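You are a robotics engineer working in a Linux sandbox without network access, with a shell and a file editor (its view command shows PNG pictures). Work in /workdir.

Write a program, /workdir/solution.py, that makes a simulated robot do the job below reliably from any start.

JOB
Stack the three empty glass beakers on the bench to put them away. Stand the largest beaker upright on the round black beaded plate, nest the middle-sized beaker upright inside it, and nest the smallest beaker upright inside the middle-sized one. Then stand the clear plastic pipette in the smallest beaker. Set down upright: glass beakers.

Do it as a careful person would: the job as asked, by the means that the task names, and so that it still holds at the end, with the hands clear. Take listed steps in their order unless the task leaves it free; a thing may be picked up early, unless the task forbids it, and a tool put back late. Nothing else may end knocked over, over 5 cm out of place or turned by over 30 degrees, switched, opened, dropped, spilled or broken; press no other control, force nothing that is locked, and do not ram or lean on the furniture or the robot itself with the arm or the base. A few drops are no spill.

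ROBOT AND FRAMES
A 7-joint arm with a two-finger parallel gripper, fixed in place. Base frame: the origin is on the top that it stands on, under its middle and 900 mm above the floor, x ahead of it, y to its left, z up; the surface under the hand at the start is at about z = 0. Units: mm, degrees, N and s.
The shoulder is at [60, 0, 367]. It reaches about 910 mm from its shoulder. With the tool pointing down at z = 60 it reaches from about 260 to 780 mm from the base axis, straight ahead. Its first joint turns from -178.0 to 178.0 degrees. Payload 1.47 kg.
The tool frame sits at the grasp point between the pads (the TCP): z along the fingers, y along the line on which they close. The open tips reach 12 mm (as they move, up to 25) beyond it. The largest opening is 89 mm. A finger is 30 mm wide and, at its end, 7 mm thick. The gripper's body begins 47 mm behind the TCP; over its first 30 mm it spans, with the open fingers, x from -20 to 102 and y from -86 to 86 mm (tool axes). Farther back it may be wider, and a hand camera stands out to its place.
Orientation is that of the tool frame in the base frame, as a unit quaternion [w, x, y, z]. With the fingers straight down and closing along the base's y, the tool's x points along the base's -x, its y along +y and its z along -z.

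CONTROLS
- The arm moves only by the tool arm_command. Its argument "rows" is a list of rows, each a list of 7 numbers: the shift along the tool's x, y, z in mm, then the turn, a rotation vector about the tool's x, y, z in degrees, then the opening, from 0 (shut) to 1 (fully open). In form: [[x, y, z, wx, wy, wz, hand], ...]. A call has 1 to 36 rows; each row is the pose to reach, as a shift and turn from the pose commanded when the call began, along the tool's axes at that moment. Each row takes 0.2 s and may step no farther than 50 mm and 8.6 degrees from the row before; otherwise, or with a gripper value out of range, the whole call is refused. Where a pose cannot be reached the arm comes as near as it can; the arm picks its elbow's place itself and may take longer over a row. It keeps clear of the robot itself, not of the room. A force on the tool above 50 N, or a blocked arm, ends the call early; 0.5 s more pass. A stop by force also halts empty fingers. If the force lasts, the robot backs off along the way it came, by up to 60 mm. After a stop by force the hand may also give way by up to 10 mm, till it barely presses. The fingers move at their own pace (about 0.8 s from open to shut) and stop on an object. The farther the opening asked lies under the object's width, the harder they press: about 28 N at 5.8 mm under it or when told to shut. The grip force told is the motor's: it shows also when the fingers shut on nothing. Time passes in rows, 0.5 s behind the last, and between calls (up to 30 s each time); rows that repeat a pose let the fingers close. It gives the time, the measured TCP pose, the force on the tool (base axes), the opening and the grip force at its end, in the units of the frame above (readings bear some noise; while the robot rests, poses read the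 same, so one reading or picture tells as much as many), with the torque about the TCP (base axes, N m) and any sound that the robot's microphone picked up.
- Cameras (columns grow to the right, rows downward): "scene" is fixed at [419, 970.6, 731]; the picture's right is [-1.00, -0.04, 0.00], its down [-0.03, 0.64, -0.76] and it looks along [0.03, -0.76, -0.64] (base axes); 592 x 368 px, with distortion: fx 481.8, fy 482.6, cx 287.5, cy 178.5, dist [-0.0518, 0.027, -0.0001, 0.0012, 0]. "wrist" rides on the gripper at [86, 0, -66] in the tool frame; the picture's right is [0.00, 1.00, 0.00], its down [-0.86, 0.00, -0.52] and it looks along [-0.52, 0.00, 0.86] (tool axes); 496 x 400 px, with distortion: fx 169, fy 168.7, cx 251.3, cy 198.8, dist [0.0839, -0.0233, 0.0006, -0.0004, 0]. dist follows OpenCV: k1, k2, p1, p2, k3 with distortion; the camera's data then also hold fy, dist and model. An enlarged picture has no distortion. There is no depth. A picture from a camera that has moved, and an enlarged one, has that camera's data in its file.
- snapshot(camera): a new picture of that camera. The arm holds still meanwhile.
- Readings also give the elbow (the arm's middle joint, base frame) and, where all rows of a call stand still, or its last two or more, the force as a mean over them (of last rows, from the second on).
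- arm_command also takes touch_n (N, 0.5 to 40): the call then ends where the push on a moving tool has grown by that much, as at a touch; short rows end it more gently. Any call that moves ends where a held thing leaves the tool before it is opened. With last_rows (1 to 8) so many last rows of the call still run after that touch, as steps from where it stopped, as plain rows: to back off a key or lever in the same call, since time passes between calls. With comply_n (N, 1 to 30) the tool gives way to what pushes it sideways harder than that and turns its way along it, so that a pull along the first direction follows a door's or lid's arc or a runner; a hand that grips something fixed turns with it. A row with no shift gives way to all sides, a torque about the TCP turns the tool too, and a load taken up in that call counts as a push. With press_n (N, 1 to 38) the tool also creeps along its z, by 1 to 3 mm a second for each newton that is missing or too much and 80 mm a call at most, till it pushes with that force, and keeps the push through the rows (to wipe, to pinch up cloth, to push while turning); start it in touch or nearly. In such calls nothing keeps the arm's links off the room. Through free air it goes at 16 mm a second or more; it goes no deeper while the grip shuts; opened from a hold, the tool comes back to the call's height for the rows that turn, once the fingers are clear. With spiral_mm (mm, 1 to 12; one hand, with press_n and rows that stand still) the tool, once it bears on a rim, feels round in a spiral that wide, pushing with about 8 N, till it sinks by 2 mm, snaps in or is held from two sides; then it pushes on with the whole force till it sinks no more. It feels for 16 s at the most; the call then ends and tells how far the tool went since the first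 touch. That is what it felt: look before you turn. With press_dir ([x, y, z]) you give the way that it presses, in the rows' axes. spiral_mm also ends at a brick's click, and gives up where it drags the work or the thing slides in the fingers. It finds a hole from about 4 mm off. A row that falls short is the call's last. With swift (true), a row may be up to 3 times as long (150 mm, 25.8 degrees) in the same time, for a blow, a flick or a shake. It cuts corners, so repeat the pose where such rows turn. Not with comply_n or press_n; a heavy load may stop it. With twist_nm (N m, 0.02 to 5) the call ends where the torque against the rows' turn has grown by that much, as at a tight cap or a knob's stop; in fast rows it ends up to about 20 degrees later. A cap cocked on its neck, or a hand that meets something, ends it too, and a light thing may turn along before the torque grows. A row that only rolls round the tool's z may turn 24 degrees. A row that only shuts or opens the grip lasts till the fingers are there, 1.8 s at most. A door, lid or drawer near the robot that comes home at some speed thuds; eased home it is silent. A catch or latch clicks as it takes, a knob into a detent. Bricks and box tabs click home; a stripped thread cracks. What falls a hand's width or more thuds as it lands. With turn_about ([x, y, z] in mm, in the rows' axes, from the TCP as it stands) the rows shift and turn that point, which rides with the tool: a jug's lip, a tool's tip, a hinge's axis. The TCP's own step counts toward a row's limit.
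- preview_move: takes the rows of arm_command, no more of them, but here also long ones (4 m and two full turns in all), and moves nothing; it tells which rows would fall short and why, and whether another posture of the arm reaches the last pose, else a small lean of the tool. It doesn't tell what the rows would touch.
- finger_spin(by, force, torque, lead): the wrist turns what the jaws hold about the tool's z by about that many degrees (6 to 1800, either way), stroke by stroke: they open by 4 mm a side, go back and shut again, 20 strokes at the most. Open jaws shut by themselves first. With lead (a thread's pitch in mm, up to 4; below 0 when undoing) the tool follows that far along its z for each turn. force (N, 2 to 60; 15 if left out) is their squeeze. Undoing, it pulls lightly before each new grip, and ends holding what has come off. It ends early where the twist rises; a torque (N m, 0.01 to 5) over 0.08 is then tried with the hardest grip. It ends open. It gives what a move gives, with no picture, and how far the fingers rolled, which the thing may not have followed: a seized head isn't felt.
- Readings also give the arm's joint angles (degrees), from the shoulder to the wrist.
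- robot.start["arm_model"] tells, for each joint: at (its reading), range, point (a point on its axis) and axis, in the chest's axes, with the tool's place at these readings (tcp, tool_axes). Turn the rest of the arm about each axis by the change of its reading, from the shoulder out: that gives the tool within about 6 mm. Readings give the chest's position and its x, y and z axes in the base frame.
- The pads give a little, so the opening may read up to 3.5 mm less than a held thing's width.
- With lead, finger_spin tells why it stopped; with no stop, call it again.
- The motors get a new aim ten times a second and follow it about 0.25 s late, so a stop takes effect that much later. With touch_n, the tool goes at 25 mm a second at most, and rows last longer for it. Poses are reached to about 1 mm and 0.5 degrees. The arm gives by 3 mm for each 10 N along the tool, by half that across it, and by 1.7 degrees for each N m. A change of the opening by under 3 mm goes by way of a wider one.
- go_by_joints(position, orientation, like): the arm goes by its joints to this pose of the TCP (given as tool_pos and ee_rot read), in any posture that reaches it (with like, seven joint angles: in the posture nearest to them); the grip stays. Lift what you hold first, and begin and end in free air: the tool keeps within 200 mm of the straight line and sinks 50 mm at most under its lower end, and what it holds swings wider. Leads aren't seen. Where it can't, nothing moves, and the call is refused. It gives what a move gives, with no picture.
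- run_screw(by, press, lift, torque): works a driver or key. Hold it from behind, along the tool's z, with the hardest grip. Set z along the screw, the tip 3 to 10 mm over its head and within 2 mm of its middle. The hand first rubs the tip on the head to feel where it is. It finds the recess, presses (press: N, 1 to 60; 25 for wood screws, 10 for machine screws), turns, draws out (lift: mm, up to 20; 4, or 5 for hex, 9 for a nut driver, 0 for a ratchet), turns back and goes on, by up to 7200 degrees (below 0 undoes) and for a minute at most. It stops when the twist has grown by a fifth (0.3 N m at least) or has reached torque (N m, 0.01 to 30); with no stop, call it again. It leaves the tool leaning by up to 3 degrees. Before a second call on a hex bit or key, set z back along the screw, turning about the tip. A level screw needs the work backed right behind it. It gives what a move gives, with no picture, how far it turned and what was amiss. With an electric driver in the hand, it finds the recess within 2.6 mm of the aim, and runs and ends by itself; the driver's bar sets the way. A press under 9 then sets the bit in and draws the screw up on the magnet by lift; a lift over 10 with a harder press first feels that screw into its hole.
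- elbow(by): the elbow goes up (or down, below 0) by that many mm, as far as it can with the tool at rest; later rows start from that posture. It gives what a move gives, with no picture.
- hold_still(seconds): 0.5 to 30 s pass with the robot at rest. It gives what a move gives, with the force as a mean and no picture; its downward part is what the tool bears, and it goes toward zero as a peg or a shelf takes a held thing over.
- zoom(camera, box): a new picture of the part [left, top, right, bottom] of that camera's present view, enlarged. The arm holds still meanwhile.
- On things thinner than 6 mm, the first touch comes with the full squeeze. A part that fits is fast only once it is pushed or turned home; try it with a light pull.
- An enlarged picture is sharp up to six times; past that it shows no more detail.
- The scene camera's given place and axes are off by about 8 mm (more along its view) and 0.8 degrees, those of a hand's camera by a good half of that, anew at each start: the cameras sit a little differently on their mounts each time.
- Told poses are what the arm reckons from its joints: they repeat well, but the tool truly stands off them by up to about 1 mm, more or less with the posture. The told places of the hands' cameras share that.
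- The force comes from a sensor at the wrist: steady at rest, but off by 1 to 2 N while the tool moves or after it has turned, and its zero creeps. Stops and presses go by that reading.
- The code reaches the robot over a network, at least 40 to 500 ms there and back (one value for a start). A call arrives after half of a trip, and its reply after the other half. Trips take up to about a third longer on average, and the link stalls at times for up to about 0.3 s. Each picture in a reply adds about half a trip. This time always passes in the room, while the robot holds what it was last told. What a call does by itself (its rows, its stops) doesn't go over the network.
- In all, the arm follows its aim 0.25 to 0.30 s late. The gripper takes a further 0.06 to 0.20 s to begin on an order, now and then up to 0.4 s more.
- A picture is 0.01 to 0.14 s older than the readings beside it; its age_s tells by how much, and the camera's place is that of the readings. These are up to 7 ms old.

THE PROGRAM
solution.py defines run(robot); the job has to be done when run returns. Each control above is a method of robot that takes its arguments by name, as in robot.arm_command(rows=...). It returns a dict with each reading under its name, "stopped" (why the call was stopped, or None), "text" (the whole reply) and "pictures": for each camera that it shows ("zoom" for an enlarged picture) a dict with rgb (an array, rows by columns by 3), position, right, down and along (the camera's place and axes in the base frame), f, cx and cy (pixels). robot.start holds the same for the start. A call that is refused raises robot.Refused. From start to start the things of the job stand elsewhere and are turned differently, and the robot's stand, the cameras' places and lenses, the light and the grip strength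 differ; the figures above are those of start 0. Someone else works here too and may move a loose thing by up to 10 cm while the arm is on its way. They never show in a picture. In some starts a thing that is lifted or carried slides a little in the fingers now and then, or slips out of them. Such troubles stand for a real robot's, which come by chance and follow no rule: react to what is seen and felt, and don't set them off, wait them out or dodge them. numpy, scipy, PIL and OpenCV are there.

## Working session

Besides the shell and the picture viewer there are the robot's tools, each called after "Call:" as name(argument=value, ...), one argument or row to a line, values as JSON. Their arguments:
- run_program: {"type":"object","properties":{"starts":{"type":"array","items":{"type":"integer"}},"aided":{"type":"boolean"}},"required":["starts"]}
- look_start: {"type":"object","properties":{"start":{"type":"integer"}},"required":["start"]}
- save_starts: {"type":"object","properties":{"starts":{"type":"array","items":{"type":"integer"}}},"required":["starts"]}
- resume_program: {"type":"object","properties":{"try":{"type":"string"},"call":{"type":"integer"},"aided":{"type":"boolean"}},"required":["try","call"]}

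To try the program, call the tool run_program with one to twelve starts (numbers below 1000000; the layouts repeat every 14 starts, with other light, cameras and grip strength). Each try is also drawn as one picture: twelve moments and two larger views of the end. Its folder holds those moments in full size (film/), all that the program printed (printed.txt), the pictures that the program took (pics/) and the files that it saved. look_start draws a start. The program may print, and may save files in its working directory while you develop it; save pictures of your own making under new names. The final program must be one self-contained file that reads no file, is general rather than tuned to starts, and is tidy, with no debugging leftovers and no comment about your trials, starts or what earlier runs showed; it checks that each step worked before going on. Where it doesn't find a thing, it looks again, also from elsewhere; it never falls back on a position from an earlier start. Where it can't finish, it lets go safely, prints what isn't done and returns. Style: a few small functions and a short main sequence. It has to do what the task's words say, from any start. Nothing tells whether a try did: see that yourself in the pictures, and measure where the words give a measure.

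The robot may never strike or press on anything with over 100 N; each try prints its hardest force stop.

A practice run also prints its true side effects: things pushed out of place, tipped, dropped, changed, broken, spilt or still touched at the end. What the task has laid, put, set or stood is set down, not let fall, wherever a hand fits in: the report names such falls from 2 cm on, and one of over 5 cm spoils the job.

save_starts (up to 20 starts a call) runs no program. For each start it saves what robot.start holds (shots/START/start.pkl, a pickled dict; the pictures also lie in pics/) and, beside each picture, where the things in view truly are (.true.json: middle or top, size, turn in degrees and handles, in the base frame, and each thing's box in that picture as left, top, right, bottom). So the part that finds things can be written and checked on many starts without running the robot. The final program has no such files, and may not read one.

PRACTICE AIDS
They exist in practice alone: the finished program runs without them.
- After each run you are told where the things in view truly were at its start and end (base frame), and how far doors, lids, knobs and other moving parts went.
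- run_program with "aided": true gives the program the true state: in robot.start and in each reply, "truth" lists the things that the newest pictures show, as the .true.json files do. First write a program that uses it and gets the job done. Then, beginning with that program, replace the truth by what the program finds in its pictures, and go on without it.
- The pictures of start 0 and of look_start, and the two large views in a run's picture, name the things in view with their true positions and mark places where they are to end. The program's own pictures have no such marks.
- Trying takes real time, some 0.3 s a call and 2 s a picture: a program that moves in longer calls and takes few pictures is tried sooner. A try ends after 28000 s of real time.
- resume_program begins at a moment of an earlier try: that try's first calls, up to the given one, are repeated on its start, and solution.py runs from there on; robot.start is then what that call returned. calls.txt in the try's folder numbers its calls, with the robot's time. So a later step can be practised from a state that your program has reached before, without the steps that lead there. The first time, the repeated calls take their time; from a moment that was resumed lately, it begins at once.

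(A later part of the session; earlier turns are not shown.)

View /workdir/v/a.png

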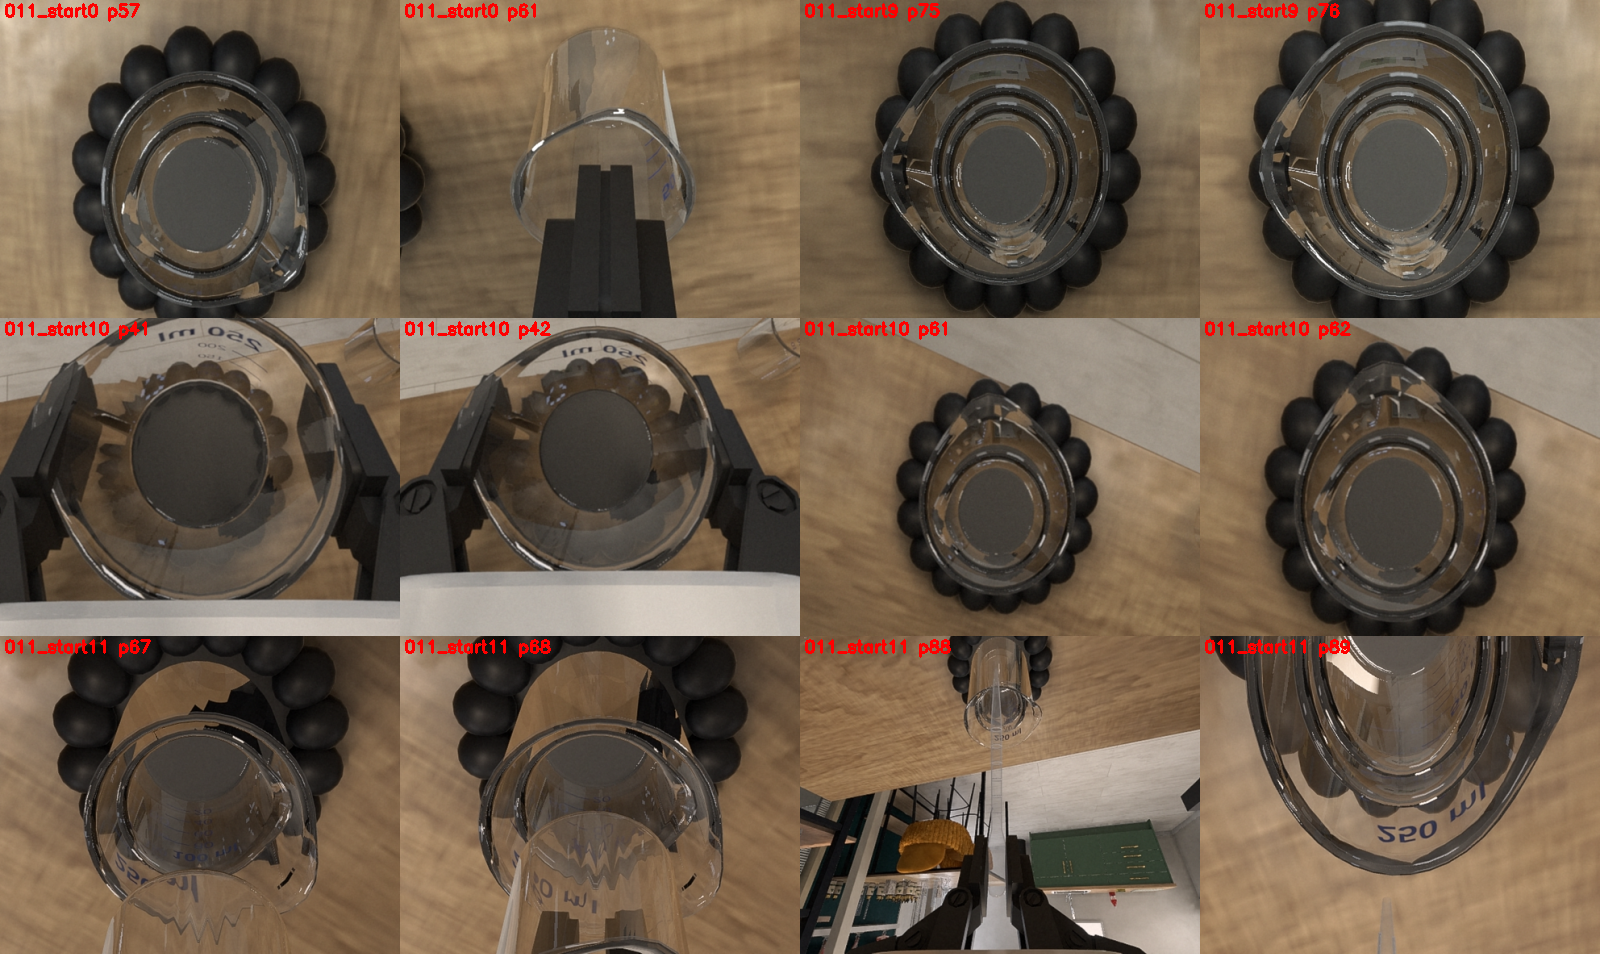

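```bash
cd /workdir && ls && cat mk.sh lg.sh && cat src/a_head.py src/b_see.py
```

```text
aided.py
base.py
bench.py
exp.py
hv.py
lg.sh
mk.sh
mont.py
montage.py
pics
pm.py
quiet.py
runs
shots
solution.py
src
start0
t1.py
t10.py
t11.py
t12.py
t13.py
t14.py
t2.py
t3.py
t4.py
t5.py
t6.py
t7.py
t8.py
t9.py
v
vis.py
#!/bin/bash
# mk.sh dev|final
cd /workdir
if [ "$1" = dev ]; then cat src/[a-e]_*.py src/z_dev.py > solution.py; else cat src/[a-e]_*.py > solution.py; fi
python3 -m pyflakes solution.py 2>/dev/null | head; python3 -c "import ast;ast.parse(open('solution.py').read())"; wc -l solution.py
#!/bin/bash
# lg.sh run-prefix : brief logs
for d in runs/$1*; do echo "== $d"; grep -E "Setback|plan|is_|tilted|in_hand|END|Not done|nested on|Error|Traceback|REFUSED|thud|sound" $d/log.txt | cut -c1-${W:-150} | head -${N:-30}; done
"""Nest three glass beakers on the beaded plate and stand the pipette in the smallest one.

Everything is found by its outline in the hand camera's pictures. A beaker leaves no room for
fingers round the next smaller one, so those two are held from within, by spreading the fingers.
Units are mm, degrees and N; places are in the base frame.
"""
from dataclasses import dataclass
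from itertools import islice

import cv2
import numpy as np
from scipy.optimize import least_squares
from scipy.spatial import cKDTree
from scipy.spatial.distance import cdist
from scipy.spatial.transform import Rotation

OPEN = 88.9                          # the gripper's largest opening
SHOULDER = np.array([60.0, 0, 0])    # the foot of the axis that the arm swings round
HIGH = 300                           # at this height the hand passes over all that is on the bench
UP = np.array([0, 0, 1.0])
LEVEL = Rotation.identity()


class Setback(Exception):
    """A step did not go as planned."""


# ---------------------------------------------------------------- geometry

def heading(point):
    return np.degrees(np.arctan2(point[1], point[0] - SHOULDER[0]))


def apart(a, b):
    """Distance between two points, seen from above."""
    return np.hypot(a[0] - b[0], a[1] - b[1])


def wrap(angle):
    return (angle + 180) % 360 - 180


def toward(angle):
    return np.array([np.cos(np.radians(angle)), np.sin(np.radians(angle)), 0])


def polar(distance, angle, z=0):
    return SHOULDER + distance * toward(angle) + z * UP


def at_height(point, z):
    return np.array([point[0], point[1], z], float)


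def tool_frame(facing, lean=0):
    """Fingers down, with the camera on the side of `facing` and the fingers leaning that way."""
    return Rotation.from_euler('ZYX', [facing, -lean, 180], degrees=True)


def facing_and_lean(rot):
    facing, pitch, _ = rot.as_euler('ZYX', degrees=True)
    return facing, -pitch


def box(xs, ys, zs, step=12):
    """Points that fill a box."""
    axes = [np.linspace(a, b, 2 + int(abs(b - a) / step)) for a, b in (xs, ys, zs)]
    return np.stack(np.meshgrid(*axes), -1).reshape(-1, 3)


def fingers(width):
    """The fingers and their links, as boxes in the tool frame."""
    tip, knuckle = 25 - 13 * (width / OPEN) ** 2, 60 + 26 * width / OPEN
    parts = [((-15, 15), (width / 2, width / 2 + 12), (-35, tip)),
             ((-20, 20), (width / 2, width / 2 + 30), (-50, tip - 45)),
             ((-20, 20), (0, knuckle), (-90, -50))]
    return [box(*part) * [1, side, 1] for part in parts for side in (-1, 1)]


def hand_shape(width):
    """Points that fill the fingers, the gripper's body, its camera and the wrist."""
    return np.vstack(fingers(width) + [box((-37, 37), (-50, 50), (-160, -55), 20),
                                       box((-70, -35), (-30, 30), (-130, -85), 20),
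                                       box((37, 102), (-18, 18), (-130, -50), 20),
                                       box((-45, 45), (-45, 45), (-280, -160), 25)])


# ---------------------------------------------------------------- the things of the job

@dataclass(eq=False)
class Thing:
    name: str
    radius: float
    height: float
    spot: np.ndarray = None    # the middle of its foot, where it was last seen
    turn: float = 0.0

    def shape(self):
        """Points that fill it, relative to its spot."""
        ring = self.radius * np.array([toward(a) for a in range(0, 360, 15)])
        return np.vstack([ring + z * UP for z in np.linspace(0, self.height, 8)])


@dataclass(eq=False)
class Beaker(Thing):
    floor: float = 0.0     # thickness of its bottom
    spread: float = 0.0    # the opening that holds it from within; 0 if it is held from outside
    cell, order, halo, sure = 0.3, 2, 0.6, 0.28
    turns, nearby = np.arange(0, 360, 45), np.arange(0, 360, 15)

    @property
    def level(self):
        return self.height - 1

    def outline(self, x, y):
        """Signed distance from the outer edge of the rim, with the spout along x."""
        spout = 0.2 * np.exp(-0.5 * (np.arctan2(y, x) / 0.37) ** 2)
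        return np.hypot(x, y) - self.radius * (1 + spout)

    @staticmethod
    def shade(rgb):
        return np.log(cv2.cvtColor(rgb, cv2.COLOR_RGB2GRAY) + np.float32(20))


class Plate(Thing):
    floor, level = 7, 11
    cell, order, halo, sure = 1.0, 1, 0, 0.45
    turns = nearby = np.zeros(1)
    shade = staticmethod(Beaker.shade)

    def outline(self, x, y):
        return np.hypot(x, y) - (self.radius - 1)


class Pipette(Thing):
    level = 5
    cell, order, halo, sure = 0.6, 1, 0, 0.6
    turns, nearby = np.arange(0, 360, 3), np.arange(-6, 6.1, 0.75)

    def outline(self, x, y):
        """Signed distance from its edge, with the bulb along x."""
        half = np.interp(x, [-78, -70, -38, 32, 43, 72, 78], [1.4, 2.4, 4.5, 4.5, 7.2, 7.2, 4])
        return np.maximum(np.abs(y) - half, np.abs(x) - self.radius)

    def shape(self):
        return np.outer(np.linspace(-1, 1, 15), self.radius * toward(self.turn)) + self.height * UP

    @staticmethod
    def shade(rgb):
        return 0.5 * np.log(rgb[..., 0] + np.float32(10)) - np.log(rgb[..., 2] + np.float32(10))


# ---------------------------------------------------------------- pictures

def warmth(rgb):
    """How much redder than blue each pixel is: high on wood, in shadow as well."""
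    colour = cv2.GaussianBlur(rgb.astype(np.float32), (0, 0), 1) + 8
    return np.log(colour[..., 0] / colour[..., 2])


class View:
    """An undistorted picture, the place of its camera and the part that the hand leaves free."""

    def __init__(self, picture, fix=np.zeros(6), hidden=()):
        self.rgb = picture['rgb']
        self.lens = np.array([[picture['f'], 0, picture['cx']], [0, picture['f'], picture['cy']], [0, 0, 1]])
        self.told = np.array(picture['position']), np.c_[picture['right'], picture['down'], picture['along']]
        self.correct(fix)
        self.free = np.ones(self.rgb.shape[:2], np.uint8)
        for part in hidden:
            cv2.fillConvexPoly(self.free, cv2.convexHull(self.pixels(part).astype(np.int32)), 0)

    def correct(self, fix):
        """Shift and turn the camera by `fix`, in its own axes, from where it is said to be."""
        place, axes = self.told
        self.eye = place + axes @ fix[:3]
        self.axes = axes @ Rotation.from_rotvec(fix[3:], degrees=True).as_matrix()

    def pixels(self, points):
        rays = (points - self.eye) @ self.axes @ self.lens.T
        return rays[:, :2] / np.maximum(rays[:, 2:], 1)

    def on_bench(self, pixels):
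        rays = np.c_[pixels, np.ones(len(pixels))] @ np.linalg.inv(self.lens).T @ self.axes.T
        return self.eye - rays * self.eye[2] / np.minimum(rays[:, 2:], -1e-3)

    def flatten(self, image, middle, half, cell, plane=LEVEL):
        """The image laid on a square of a plane, and a mask of the cells that it really shows."""
        n = int(half / cell)
        ex, ey = plane.apply([[cell, 0, 0], [0, cell, 0]])
        warp = self.lens @ self.axes.T @ np.c_[ex, ey, middle - n * (ex + ey) - self.eye]
        size, inverse = (2 * n + 1, 2 * n + 1), cv2.WARP_INVERSE_MAP
        flat = cv2.warpPerspective(image, warp, size, None, inverse | cv2.INTER_LINEAR, cv2.BORDER_REPLICATE)
        index = np.arange(2 * n + 1, dtype=np.float32)
        ahead = warp[2, 0] * index + warp[2, 1] * index[:, None] + warp[2, 2] > 0
        return flat, cv2.warpPerspective(self.free, warp, size, None, inverse) * ahead


def grain(view, half=330, cell=0.8):
    """Pixels and descriptors of marks in the wood that can be recognised from another side."""
    middle = view.on_bench([np.array(view.free.shape[::-1]) / 2])[0]
    gray, mask = view.flatten(cv2.cvtColor(view.rgb, cv2.COLOR_RGB2GRAY), middle, half, cell)
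    gray = gray.astype(np.float32)
    gray = np.clip(600 * gray / (cv2.GaussianBlur(gray, (0, 0), 12) + 1) - 472, 0, 255).astype(np.uint8)
    sift = cv2.SIFT_create(1500)
    marks = sift.detect(gray, cv2.erode(mask, np.ones((15, 15))))
    for mark in marks:
        mark.angle = 0
    marks, descriptors = sift.compute(gray, marks)
    places = middle + cell * (np.array([[*m.pt, 0] for m in marks]).reshape(-1, 3) - int(half / cell) * (1 - UP))
    return places, view.pixels(places), descriptors


def calibrate(views):
    """Correct the hand camera's mounting, so that all views agree on where the wood's marks are."""
    marked = [(view, *grain(view)) for view in views]
    marked = [entry for entry in marked if len(entry[1]) > 10]
    pairs = []
    for k, (one, places, pixels, looks) in enumerate(marked):
        for other, places2, pixels2, looks2 in marked[:k]:
            if np.linalg.norm(one.eye - other.eye) > 5:
                near = np.uint8(cdist(places, places2) < 30)
                best = cv2.BFMatcher().knnMatch(looks, looks2, 2, near)
                same = [m[0] for m in best if len(m) == 2 and m[0].distance < 0.65 * m[1].distance]
                if len(same) > 10:
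                    pairs.append((one, pixels[[m.queryIdx for m in same]],
                                  other, pixels2[[m.trainIdx for m in same]]))

    def misfit(fix):
        for view in views:
            view.correct(fix)
        gaps = [(one.on_bench(a) - other.on_bench(b))[:, :2].ravel() for one, a, other, b in pairs]
        return np.concatenate(gaps + [fix * np.repeat([0.05, 0.5], 3)])

    fix = np.zeros(6)
    for scale in (5, 1, 0.5):
        fix = least_squares(misfit, fix, loss='cauchy', f_scale=scale).x
    misfit(fix)
    return fix


def edges(views, thing, middle, half, cell, plane):
    """The direction of the edges on a plane, as complex numbers, averaged over the views."""
    total, count = 0, 0
    for view in views:
        flat, mask = view.flatten(thing.shade(view.rgb), middle, half, cell, plane)
        mask = cv2.erode(mask, np.ones((7, 7)))
        flat = cv2.GaussianBlur(flat, (0, 0), 0.9)
        slope = (cv2.Sobel(flat, -1, 1, 0) + 1j * cv2.Sobel(flat, -1, 0, 1)) * mask
        noise = 2.5 * np.median(np.abs(slope[mask > 0])) if mask.any() else 1
        total = total + (slope / np.hypot(np.abs(slope), noise + 1e-6)) ** thing.order
        count = count + mask
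    return np.complex64(total / (np.maximum(count, 1) + (len(views) > 1)))


def stencil(thing, turn, cell):
    """The edges that the thing makes when it is turned so."""
    n = int(1.2 * thing.radius / cell) + 8
    y, x = np.mgrid[-n:n + 1, -n:n + 1] * cell
    c, s, _ = toward(turn)
    gap = thing.outline(c * x + s * y, c * y - s * x) / cell + thing.halo
    dy, dx = np.gradient(gap)
    line, halo = np.exp(-0.5 * (gap / 1.3) ** 2), np.exp(-0.5 * (gap / 1.3 - 3) ** 2)
    return np.complex64((line - thing.halo * halo) / line.sum() * np.exp(1j * thing.order * np.arctan2(dy, dx)))


def matches(views, thing, middle, reach, cell, turns, plane=LEVEL):
    """Yield (score, place, turn) of the best fits of the thing's outline within reach, best first."""
    field = edges(views, thing, middle, reach + 1.2 * thing.radius + 8 * cell, cell, plane)
    score, best_turn = np.zeros((2, *field.shape), np.float32)
    for turn in turns:
        kernel = stencil(thing, turn, cell)
        fit = sum(cv2.filter2D(part(field), -1, part(kernel), borderType=cv2.BORDER_CONSTANT)
                  for part in (np.real, np.imag))
        best_turn[fit > score] = turn
        score = np.maximum(score, fit)
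    offset = (np.indices(score.shape, np.float32) - len(score) // 2) * cell
    score[np.hypot(*offset) > reach] = 0
    while True:
        row, column = np.unravel_index(score.argmax(), score.shape)
        y, x = offset[:, row, column]
        yield score[row, column], middle + plane.apply([x, y, 0]), wrap(best_turn[row, column])
        cv2.circle(score, (int(column), int(row)), int(0.7 * thing.radius / cell), 0, -1)
```

```bash
cd /workdir && cat src/c_arm.py src/d_bench.py
```

```text
# ---------------------------------------------------------------- the arm

class Arm:
    def __init__(self, robot):
        self.robot = robot
        self.note(robot.start)
        self.opening = OPEN
        self.load = None      # the thing in the hand
        self.slack = OPEN     # the opening that lets go of it
        self.origin = None    # the tool's pose when it took hold
        self.fix = np.zeros(6)
        self.camera = camera = robot.start['pictures']['wrist']
        self.eye = self.rot.inv().apply(np.array(camera['position']) - self.pos)
        self.gaze = self.rot.inv().apply([camera['right'], camera['down'], camera['along']]).T

    def note(self, reply):
        self.pos = np.array(reply['tool_pos'], float)
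        self.rot = Rotation.from_quat(np.roll(reply['ee_rot'], -1))
        self.width = reply['width']
        return reply

    def joints(self, pos, rot):
        """Joint angles that reach the pose with the elbow up and the wrist unflipped, or None."""
        model = self.robot.start['arm_model']
        low, high = np.array(model['range']).T + [[4], [-4]]
        low[3] = 24
        pos, axes = pos - self.robot.start['chest position'], rot.as_matrix()

        def error(angles):
            p, a = np.array(model['tcp']), np.array(model['tool_axes']).T
            for point, axis, change in reversed(list(zip(model['point'], model['axis'], angles - model['at']))):
                turn = cv2.Rodrigues(np.radians(change) * np.array(axis))[0]
                p, a = point + turn @ (p - point), turn @ a
            return np.r_[p - pos, 200 * (a - axes).ravel(), 0.02 * angles[2], 0.005 * angles[4]]

        guess = [heading(pos), 20, 0, 100, 0, 50, wrap(heading(pos) - facing_and_lean(rot)[0])]
        fit = least_squares(error, np.clip(guess, low, high), bounds=(low, high), max_nfev=40)
        return fit.x if np.linalg.norm(fit.fun[:12]) < 1 else None

    def move(self, pos, rot=None, step=35, touch=None):
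        """Go straight to a pose. With `touch`, stop at a push of that many N and tell if there was one."""
        shift = self.rot.inv().apply(pos - self.pos)
        turn = (self.rot.inv() * (self.rot if rot is None else rot)).as_rotvec(degrees=True)
        count = min(36, 1 + int(max(np.linalg.norm(shift) / step, np.linalg.norm(turn) / 7)))
        rows = [[*(k * np.r_[shift, turn] / count).tolist(), self.opening / OPEN] for k in range(1, count + 1)]
        guard = {'touch_n': touch} if touch else {}
        stopped = self.note(self.robot.arm_command(rows=rows, **guard))['stopped']
        self.check_load()
        if not (touch and stopped) and np.linalg.norm(pos - self.pos) > 12:
            raise Setback(f'the arm stopped short ({stopped or "out of reach"})')
        return bool(stopped)

    def swing(self, pos, rot):
        """Take the empty hand to a pose high over the bench, in the arm's natural posture."""
        if self.pos[2] < HIGH - 10:
            self.move(at_height(self.pos, HIGH))
        like = self.joints(pos, rot)
        if like is None:
            raise Setback('a place is out of reach')
        try:
            self.note(self.robot.go_by_joints(position=pos.tolist(), like=like.tolist(),
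                                              orientation=np.roll(rot.as_quat(), 1).tolist()))
        except self.robot.Refused:
            self.move(pos, rot)

    def grip(self, opening):
        self.opening = float(opening)
        self.note(self.robot.arm_command(rows=[[0, 0, 0, 0, 0, 0, self.opening / OPEN]] * 2))

    def take_hold(self, thing, opening):
        self.slack, self.origin = self.opening, (self.pos, self.rot)
        self.grip(opening)
        self.load = thing
        self.check_load()

    def in_hand(self, points):
        """Points of the load, given where it was picked up, in the tool frame."""
        pos, rot = self.origin
        return rot.inv().apply(points - pos)

    def let_go(self):
        self.load = None
        self.grip(self.slack)

    def check_load(self):
        """A held thing keeps the fingers from reaching the opening asked."""
        if self.load and abs(self.width - self.opening) < 0.7:
            thing = self.load
            thing.spot = at_height(self.pos, 0)
            self.let_go()
            raise Setback(f'the {thing.name} is not in the hand')

    def withdraw(self):
        """Leave the way the hand came in."""
        for point in way_in(self.pos, self.rot)[-2::-1]:
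            if point[2] < HIGH + 1:
                self.move(point, step=20)

    def picture(self, corners):
        """An enlarged view of the part of the hand camera's picture that holds these pixels."""
        size = np.array(self.camera['rgb'].shape[1::-1])
        low = np.clip(np.min(corners, 0), 0, size - 40)
        high = np.clip(np.max(corners, 0), low + 40, size)
        reply = self.robot.zoom(camera='wrist', box=np.r_[low, high].tolist())
        hidden = [self.pos + self.rot.apply(part) for part in fingers(self.width)]
        return View(reply['pictures']['zoom'], self.fix, hidden)

    def settle(self):
        self.note(self.robot.hold_still(seconds=0.5))

    def look(self, middle, half, plane=LEVEL):
        """A view of a square round a point."""
        self.settle()
        square = middle + plane.apply(half * np.array([toward(a) for a in range(0, 360, 30)]))
        rays = (self.rot.inv().apply(square - self.pos) - self.eye) @ self.gaze
        pixels = self.camera['f'] * rays[:, :2] / np.maximum(rays[:, 2:], 1)
        return self.picture(1.04 * pixels + [self.camera['cx'], self.camera['cy']])


def way_in(goal, rot):
    """Waypoints from high over the bench to a goal: down, along the fingers, and down again."""
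    over, back = goal + 25 * UP, rot.apply([0, 0, -1])
    entry = over + 120 * back
    return [at_height(entry, max(HIGH, entry[2])), entry, over + 45 * back, over, goal]


# ---------------------------------------------------------------- the bench

class Bench:
    """What is known of the bench: where its top is, what stands on it, where the job's things are."""
    SPAN, VOXEL, ROOM = 1080, 6, 30

    def __init__(self, arm, things):
        self.arm, self.things = arm, things
        self.sharp, self.wide = [], []

    def photograph(self, distance, angle, z, lean, boxes, turn=0):
        self.arm.swing(polar(distance, angle, z), tool_frame(angle + turn, lean))
        self.arm.settle()
        return [self.arm.picture(np.reshape(corners, (2, 2))) for corners in boxes]

    def survey(self, middle, sweep=40):
        """Photograph the bench round a heading, map it and take a first guess at each thing."""
        whole, centre = [(70, 10, 430, 300)], [(150, 60, 340, 210)]
        tiles = [(x, y, x + 190, y + 150) for x in (68, 238) for y in (0, 130)]
        near = middle + np.arange(-sweep, sweep + 1, 40)
        self.arm.grip(OPEN)
        self.wide = [view for angle in near for view in self.photograph(380, angle, 500, 15, whole)]
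        self.chart()
        far = [a for a in middle + np.arange(sweep - 4, -sweep, -24) if self.value(self.top, polar(620, a))]
        self.wide += [view for angle in far for view in self.photograph(640, angle, 480, 30, whole)]
        self.sharp = [view for angle in far[::-1] for view in self.photograph(640, angle, 320, 20, tiles + whole)]
        self.sharp += [view for angle in near[::-1] for view in self.photograph(400, angle, 320, 0, tiles + whole)]
        self.wide += self.sharp[4::5]; del self.sharp[4::5]
        self.sharp += [view for turn in (-90, 0, 90) for view in self.photograph(450, middle, 260, 0, centre, turn)]
        self.arm.fix = calibrate(self.sharp)
        for view in self.wide:
            view.correct(self.arm.fix)
        self.chart()
        self.guesses = {thing: self.propose(thing, polar(450, middle), 15 * sweep) for thing in self.things}

    def value(self, chart, points):
        cells = np.clip(np.round((points[..., :2] + self.SPAN) / self.VOXEL), 0, len(chart) - 1).astype(int)
        return chart[cells[..., 1], cells[..., 0]]

    def layer(self, images, z):
        """The sum of the wide views' images, laid on the level plane at a height."""
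        return sum(np.multiply(*view.flatten(np.float32(image), z * UP, self.SPAN, self.VOXEL))
                   for view, image in zip(self.wide, images))

    def chart(self):
        """Map the bare wood and the clutter: what hides bare wood in two views and is seen through in none."""
        tints = [np.uint8(np.clip(200 * warmth(view.rgb) + 60, 0, 255)) for view in self.wide]
        limit = cv2.threshold(np.concatenate([t.ravel() for t in tints]), 0, 1, cv2.THRESH_OTSU)[0]
        woods = [cv2.medianBlur(np.uint8(tint > limit), 5) for tint in tints]
        bare = cv2.erode(np.uint8(self.layer(woods, 0) > 0.5), np.ones((3, 3)))
        patches = cv2.findContours(cv2.erode(bare, np.ones((5, 5))), cv2.RETR_EXTERNAL, cv2.CHAIN_APPROX_SIMPLE)[0]
        self.top = cv2.fillConvexPoly(0 * bare, cv2.convexHull(max(patches, key=cv2.contourArea)), 1)
        self.top = cv2.dilate(self.top, np.ones((7, 7)))
        self.elbow_room = self.VOXEL * cv2.distanceTransform(bare & self.top, cv2.DIST_L2, 5)
        votes = []
        for view, wood in zip(self.wide, woods):
            behind = view.on_bench(np.argwhere(wood < 2)[:, ::-1]).reshape(*wood.shape, 3)
            votes.append(np.where(cv2.erode(wood, np.ones((3, 3))), -100.0, self.value(self.elbow_room, behind) > 0))
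        heights = np.arange(0, HIGH - 60, self.VOXEL)
        level, row, column = np.nonzero([self.layer(votes, z) * self.top > 1.5 for z in heights])
        self.clutter = np.c_[column * self.VOXEL - self.SPAN, row * self.VOXEL - self.SPAN, heights[level]]

    def propose(self, thing, middle, reach):
        """The likeliest places of a thing in the survey. The first is taken off the clutter."""
        fits = matches(self.sharp, thing, at_height(middle, thing.level), reach, 3.3 * thing.cell, thing.turns)
        guesses = [(at_height(place, 0), turn) for _, place, turn in islice(fits, 12) if self.value(self.top, place)]
        if guesses:
            thing.spot, thing.turn = guesses[0]
            own = cKDTree(thing.spot + thing.shape()).query(self.clutter, distance_upper_bound=25)[0] < 25
            self.clutter = self.clutter[~own]
        return guesses[:3]

    def obstacles(self, *spared):
        shapes = [t.spot + t.shape() for t in self.things if t.spot is not None and t not in spared]
        return cKDTree(np.vstack([self.clutter, *shapes]))

    def room(self, obstacles, shape, path, rots):
        """How near a shape, in the tool frame, comes to the obstacles along a path."""
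        poses = [(a + (b - a) * k, rot) for a, b in zip(path, path[1:]) for rot in rots
                 for k in np.linspace(0, 1, 2 + int(np.linalg.norm(b - a) / 20))]
        points = np.vstack([pos + rot.apply(shape) for pos, rot in poses])
        return min(self.ROOM, obstacles.query(points, distance_upper_bound=self.ROOM)[0].min())

    def plan(self, spot, options, width, *spared):
        """Of the (offset, tool frame, drawback) options at a spot, the reachable one with most room."""
        obstacles, hand = self.obstacles(*spared), hand_shape(width)
        ways = [way_in(spot + offset, rot) for offset, rot, _ in options]
        rooms = [self.room(obstacles, hand, way, [rot]) for way, (_, rot, _) in zip(ways, options)]
        for k in np.argsort([drawback - room for room, (_, _, drawback) in zip(rooms, options)]):
            offset, rot, _ = options[k]
            if all(self.arm.joints(point, rot) is not None for point in (ways[k][-1], ways[k][0])):
                return offset, rot, rooms[k]
        return None, None, -1

    def carry(self, pos, rot):
        """Take the load to a pose, no higher than it takes to pass over what lies between."""
        arm = self.arm
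        obstacles = self.obstacles(arm.load)
        shape = np.vstack([hand_shape(arm.width), arm.in_hand(arm.load.spot + arm.load.shape())])
        for z in np.linspace(min(max(arm.pos[2], pos[2]), HIGH), HIGH, 5):
            path = [at_height(arm.pos, z), at_height(pos, z)]
            if self.room(obstacles, shape, path, [arm.rot, rot]) > 20:
                break
        arm.move(path[0], step=25)
        arm.move(path[1], rot, step=25)
        arm.move(pos, rot, step=25)

    def free_spot(self, thing):
        """A bare place in easy reach, well away from everything."""
        others = self.obstacles(thing)
        spots = [polar(r, a) for r in range(400, 540, 20) for a in range(-170, 171, 2)]
        return max(spots, key=lambda spot: min(120, self.value(self.elbow_room, spot),
                                               others.query(spot + 50 * UP)[0]) - 0.02 * apart(spot, thing.spot))

    def hover(self, point, aside=0):
        """Bring the camera straight over a point, or that far to its left."""
        distance, angle = apart(point, SHOULDER), heading(point)
        rot = tool_frame(angle + (100 if distance < 390 else 0), 0 if distance < 680 else 30)
        pos = at_height(polar(min(distance, 800), angle) - rot.apply(self.arm.eye), HIGH)
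        self.arm.swing(pos + aside * toward(angle + 90), rot)

    def sight(self, thing, spot=None, turn=None):
        """Look closely where the thing should be; if it is there, note its exact place."""
        middle = (thing.spot if spot is None else spot) + thing.level * UP
        view = self.arm.look(middle, 1.2 * thing.radius + 20)
        turns = (thing.turn if turn is None else turn) + thing.nearby
        score, place, turn = next(matches([view], thing, middle, 15, thing.cell, turns))
        if score > thing.sure:
            thing.spot, thing.turn = place - thing.level * UP, turn
        return score > thing.sure

    def sight_tilted(self, thing, poses, reach):
        """The best (score, middle, plane) of a long thing in the air, tried near each (middle, plane)."""
        middles = np.array([middle for middle, _ in poses])
        view = self.arm.look(middles.mean(0), thing.radius + 25, poses[len(poses) // 2][1])
        fits = [(*next(matches([view], thing, middle, reach, 0.8, np.arange(-6, 7, 1.5), plane)), plane)
                for middle, plane in poses]
        score, middle, turn, plane = max(fits, key=lambda fit: fit[0])
        return score, middle, plane * Rotation.from_euler('z', turn, degrees=True)

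    def glance(self, thing):
        """Look for the thing where it was and, failing that, round there."""
        if self.sight(thing):
            return True
        middle = thing.spot + thing.level * UP
        view = self.arm.look(middle, thing.radius + 140)
        fits = matches([view], thing, middle, 130, 3.3 * thing.cell, thing.turns)
        return any(self.sight(thing, place - thing.level * UP, turn) for _, place, turn in islice(fits, 2))

    def find(self, thing):
        """Find a thing: near where it was, at the survey's other guesses, then in a new survey."""
        middle = heading(self.arm.pos)
        for again in (False, True):
            if again:
                self.survey(middle, sweep=60)
            known = [(thing.spot, thing.turn)] * (thing.spot is not None)
            for thing.spot, thing.turn in known + self.guesses[thing][1:]:
                for aside in (0, 80):
                    self.hover(thing.spot, aside)
                    if self.glance(thing):
                        return
        thing.spot = None
        raise Setback(f'the {thing.name} is nowhere to be seen')
```

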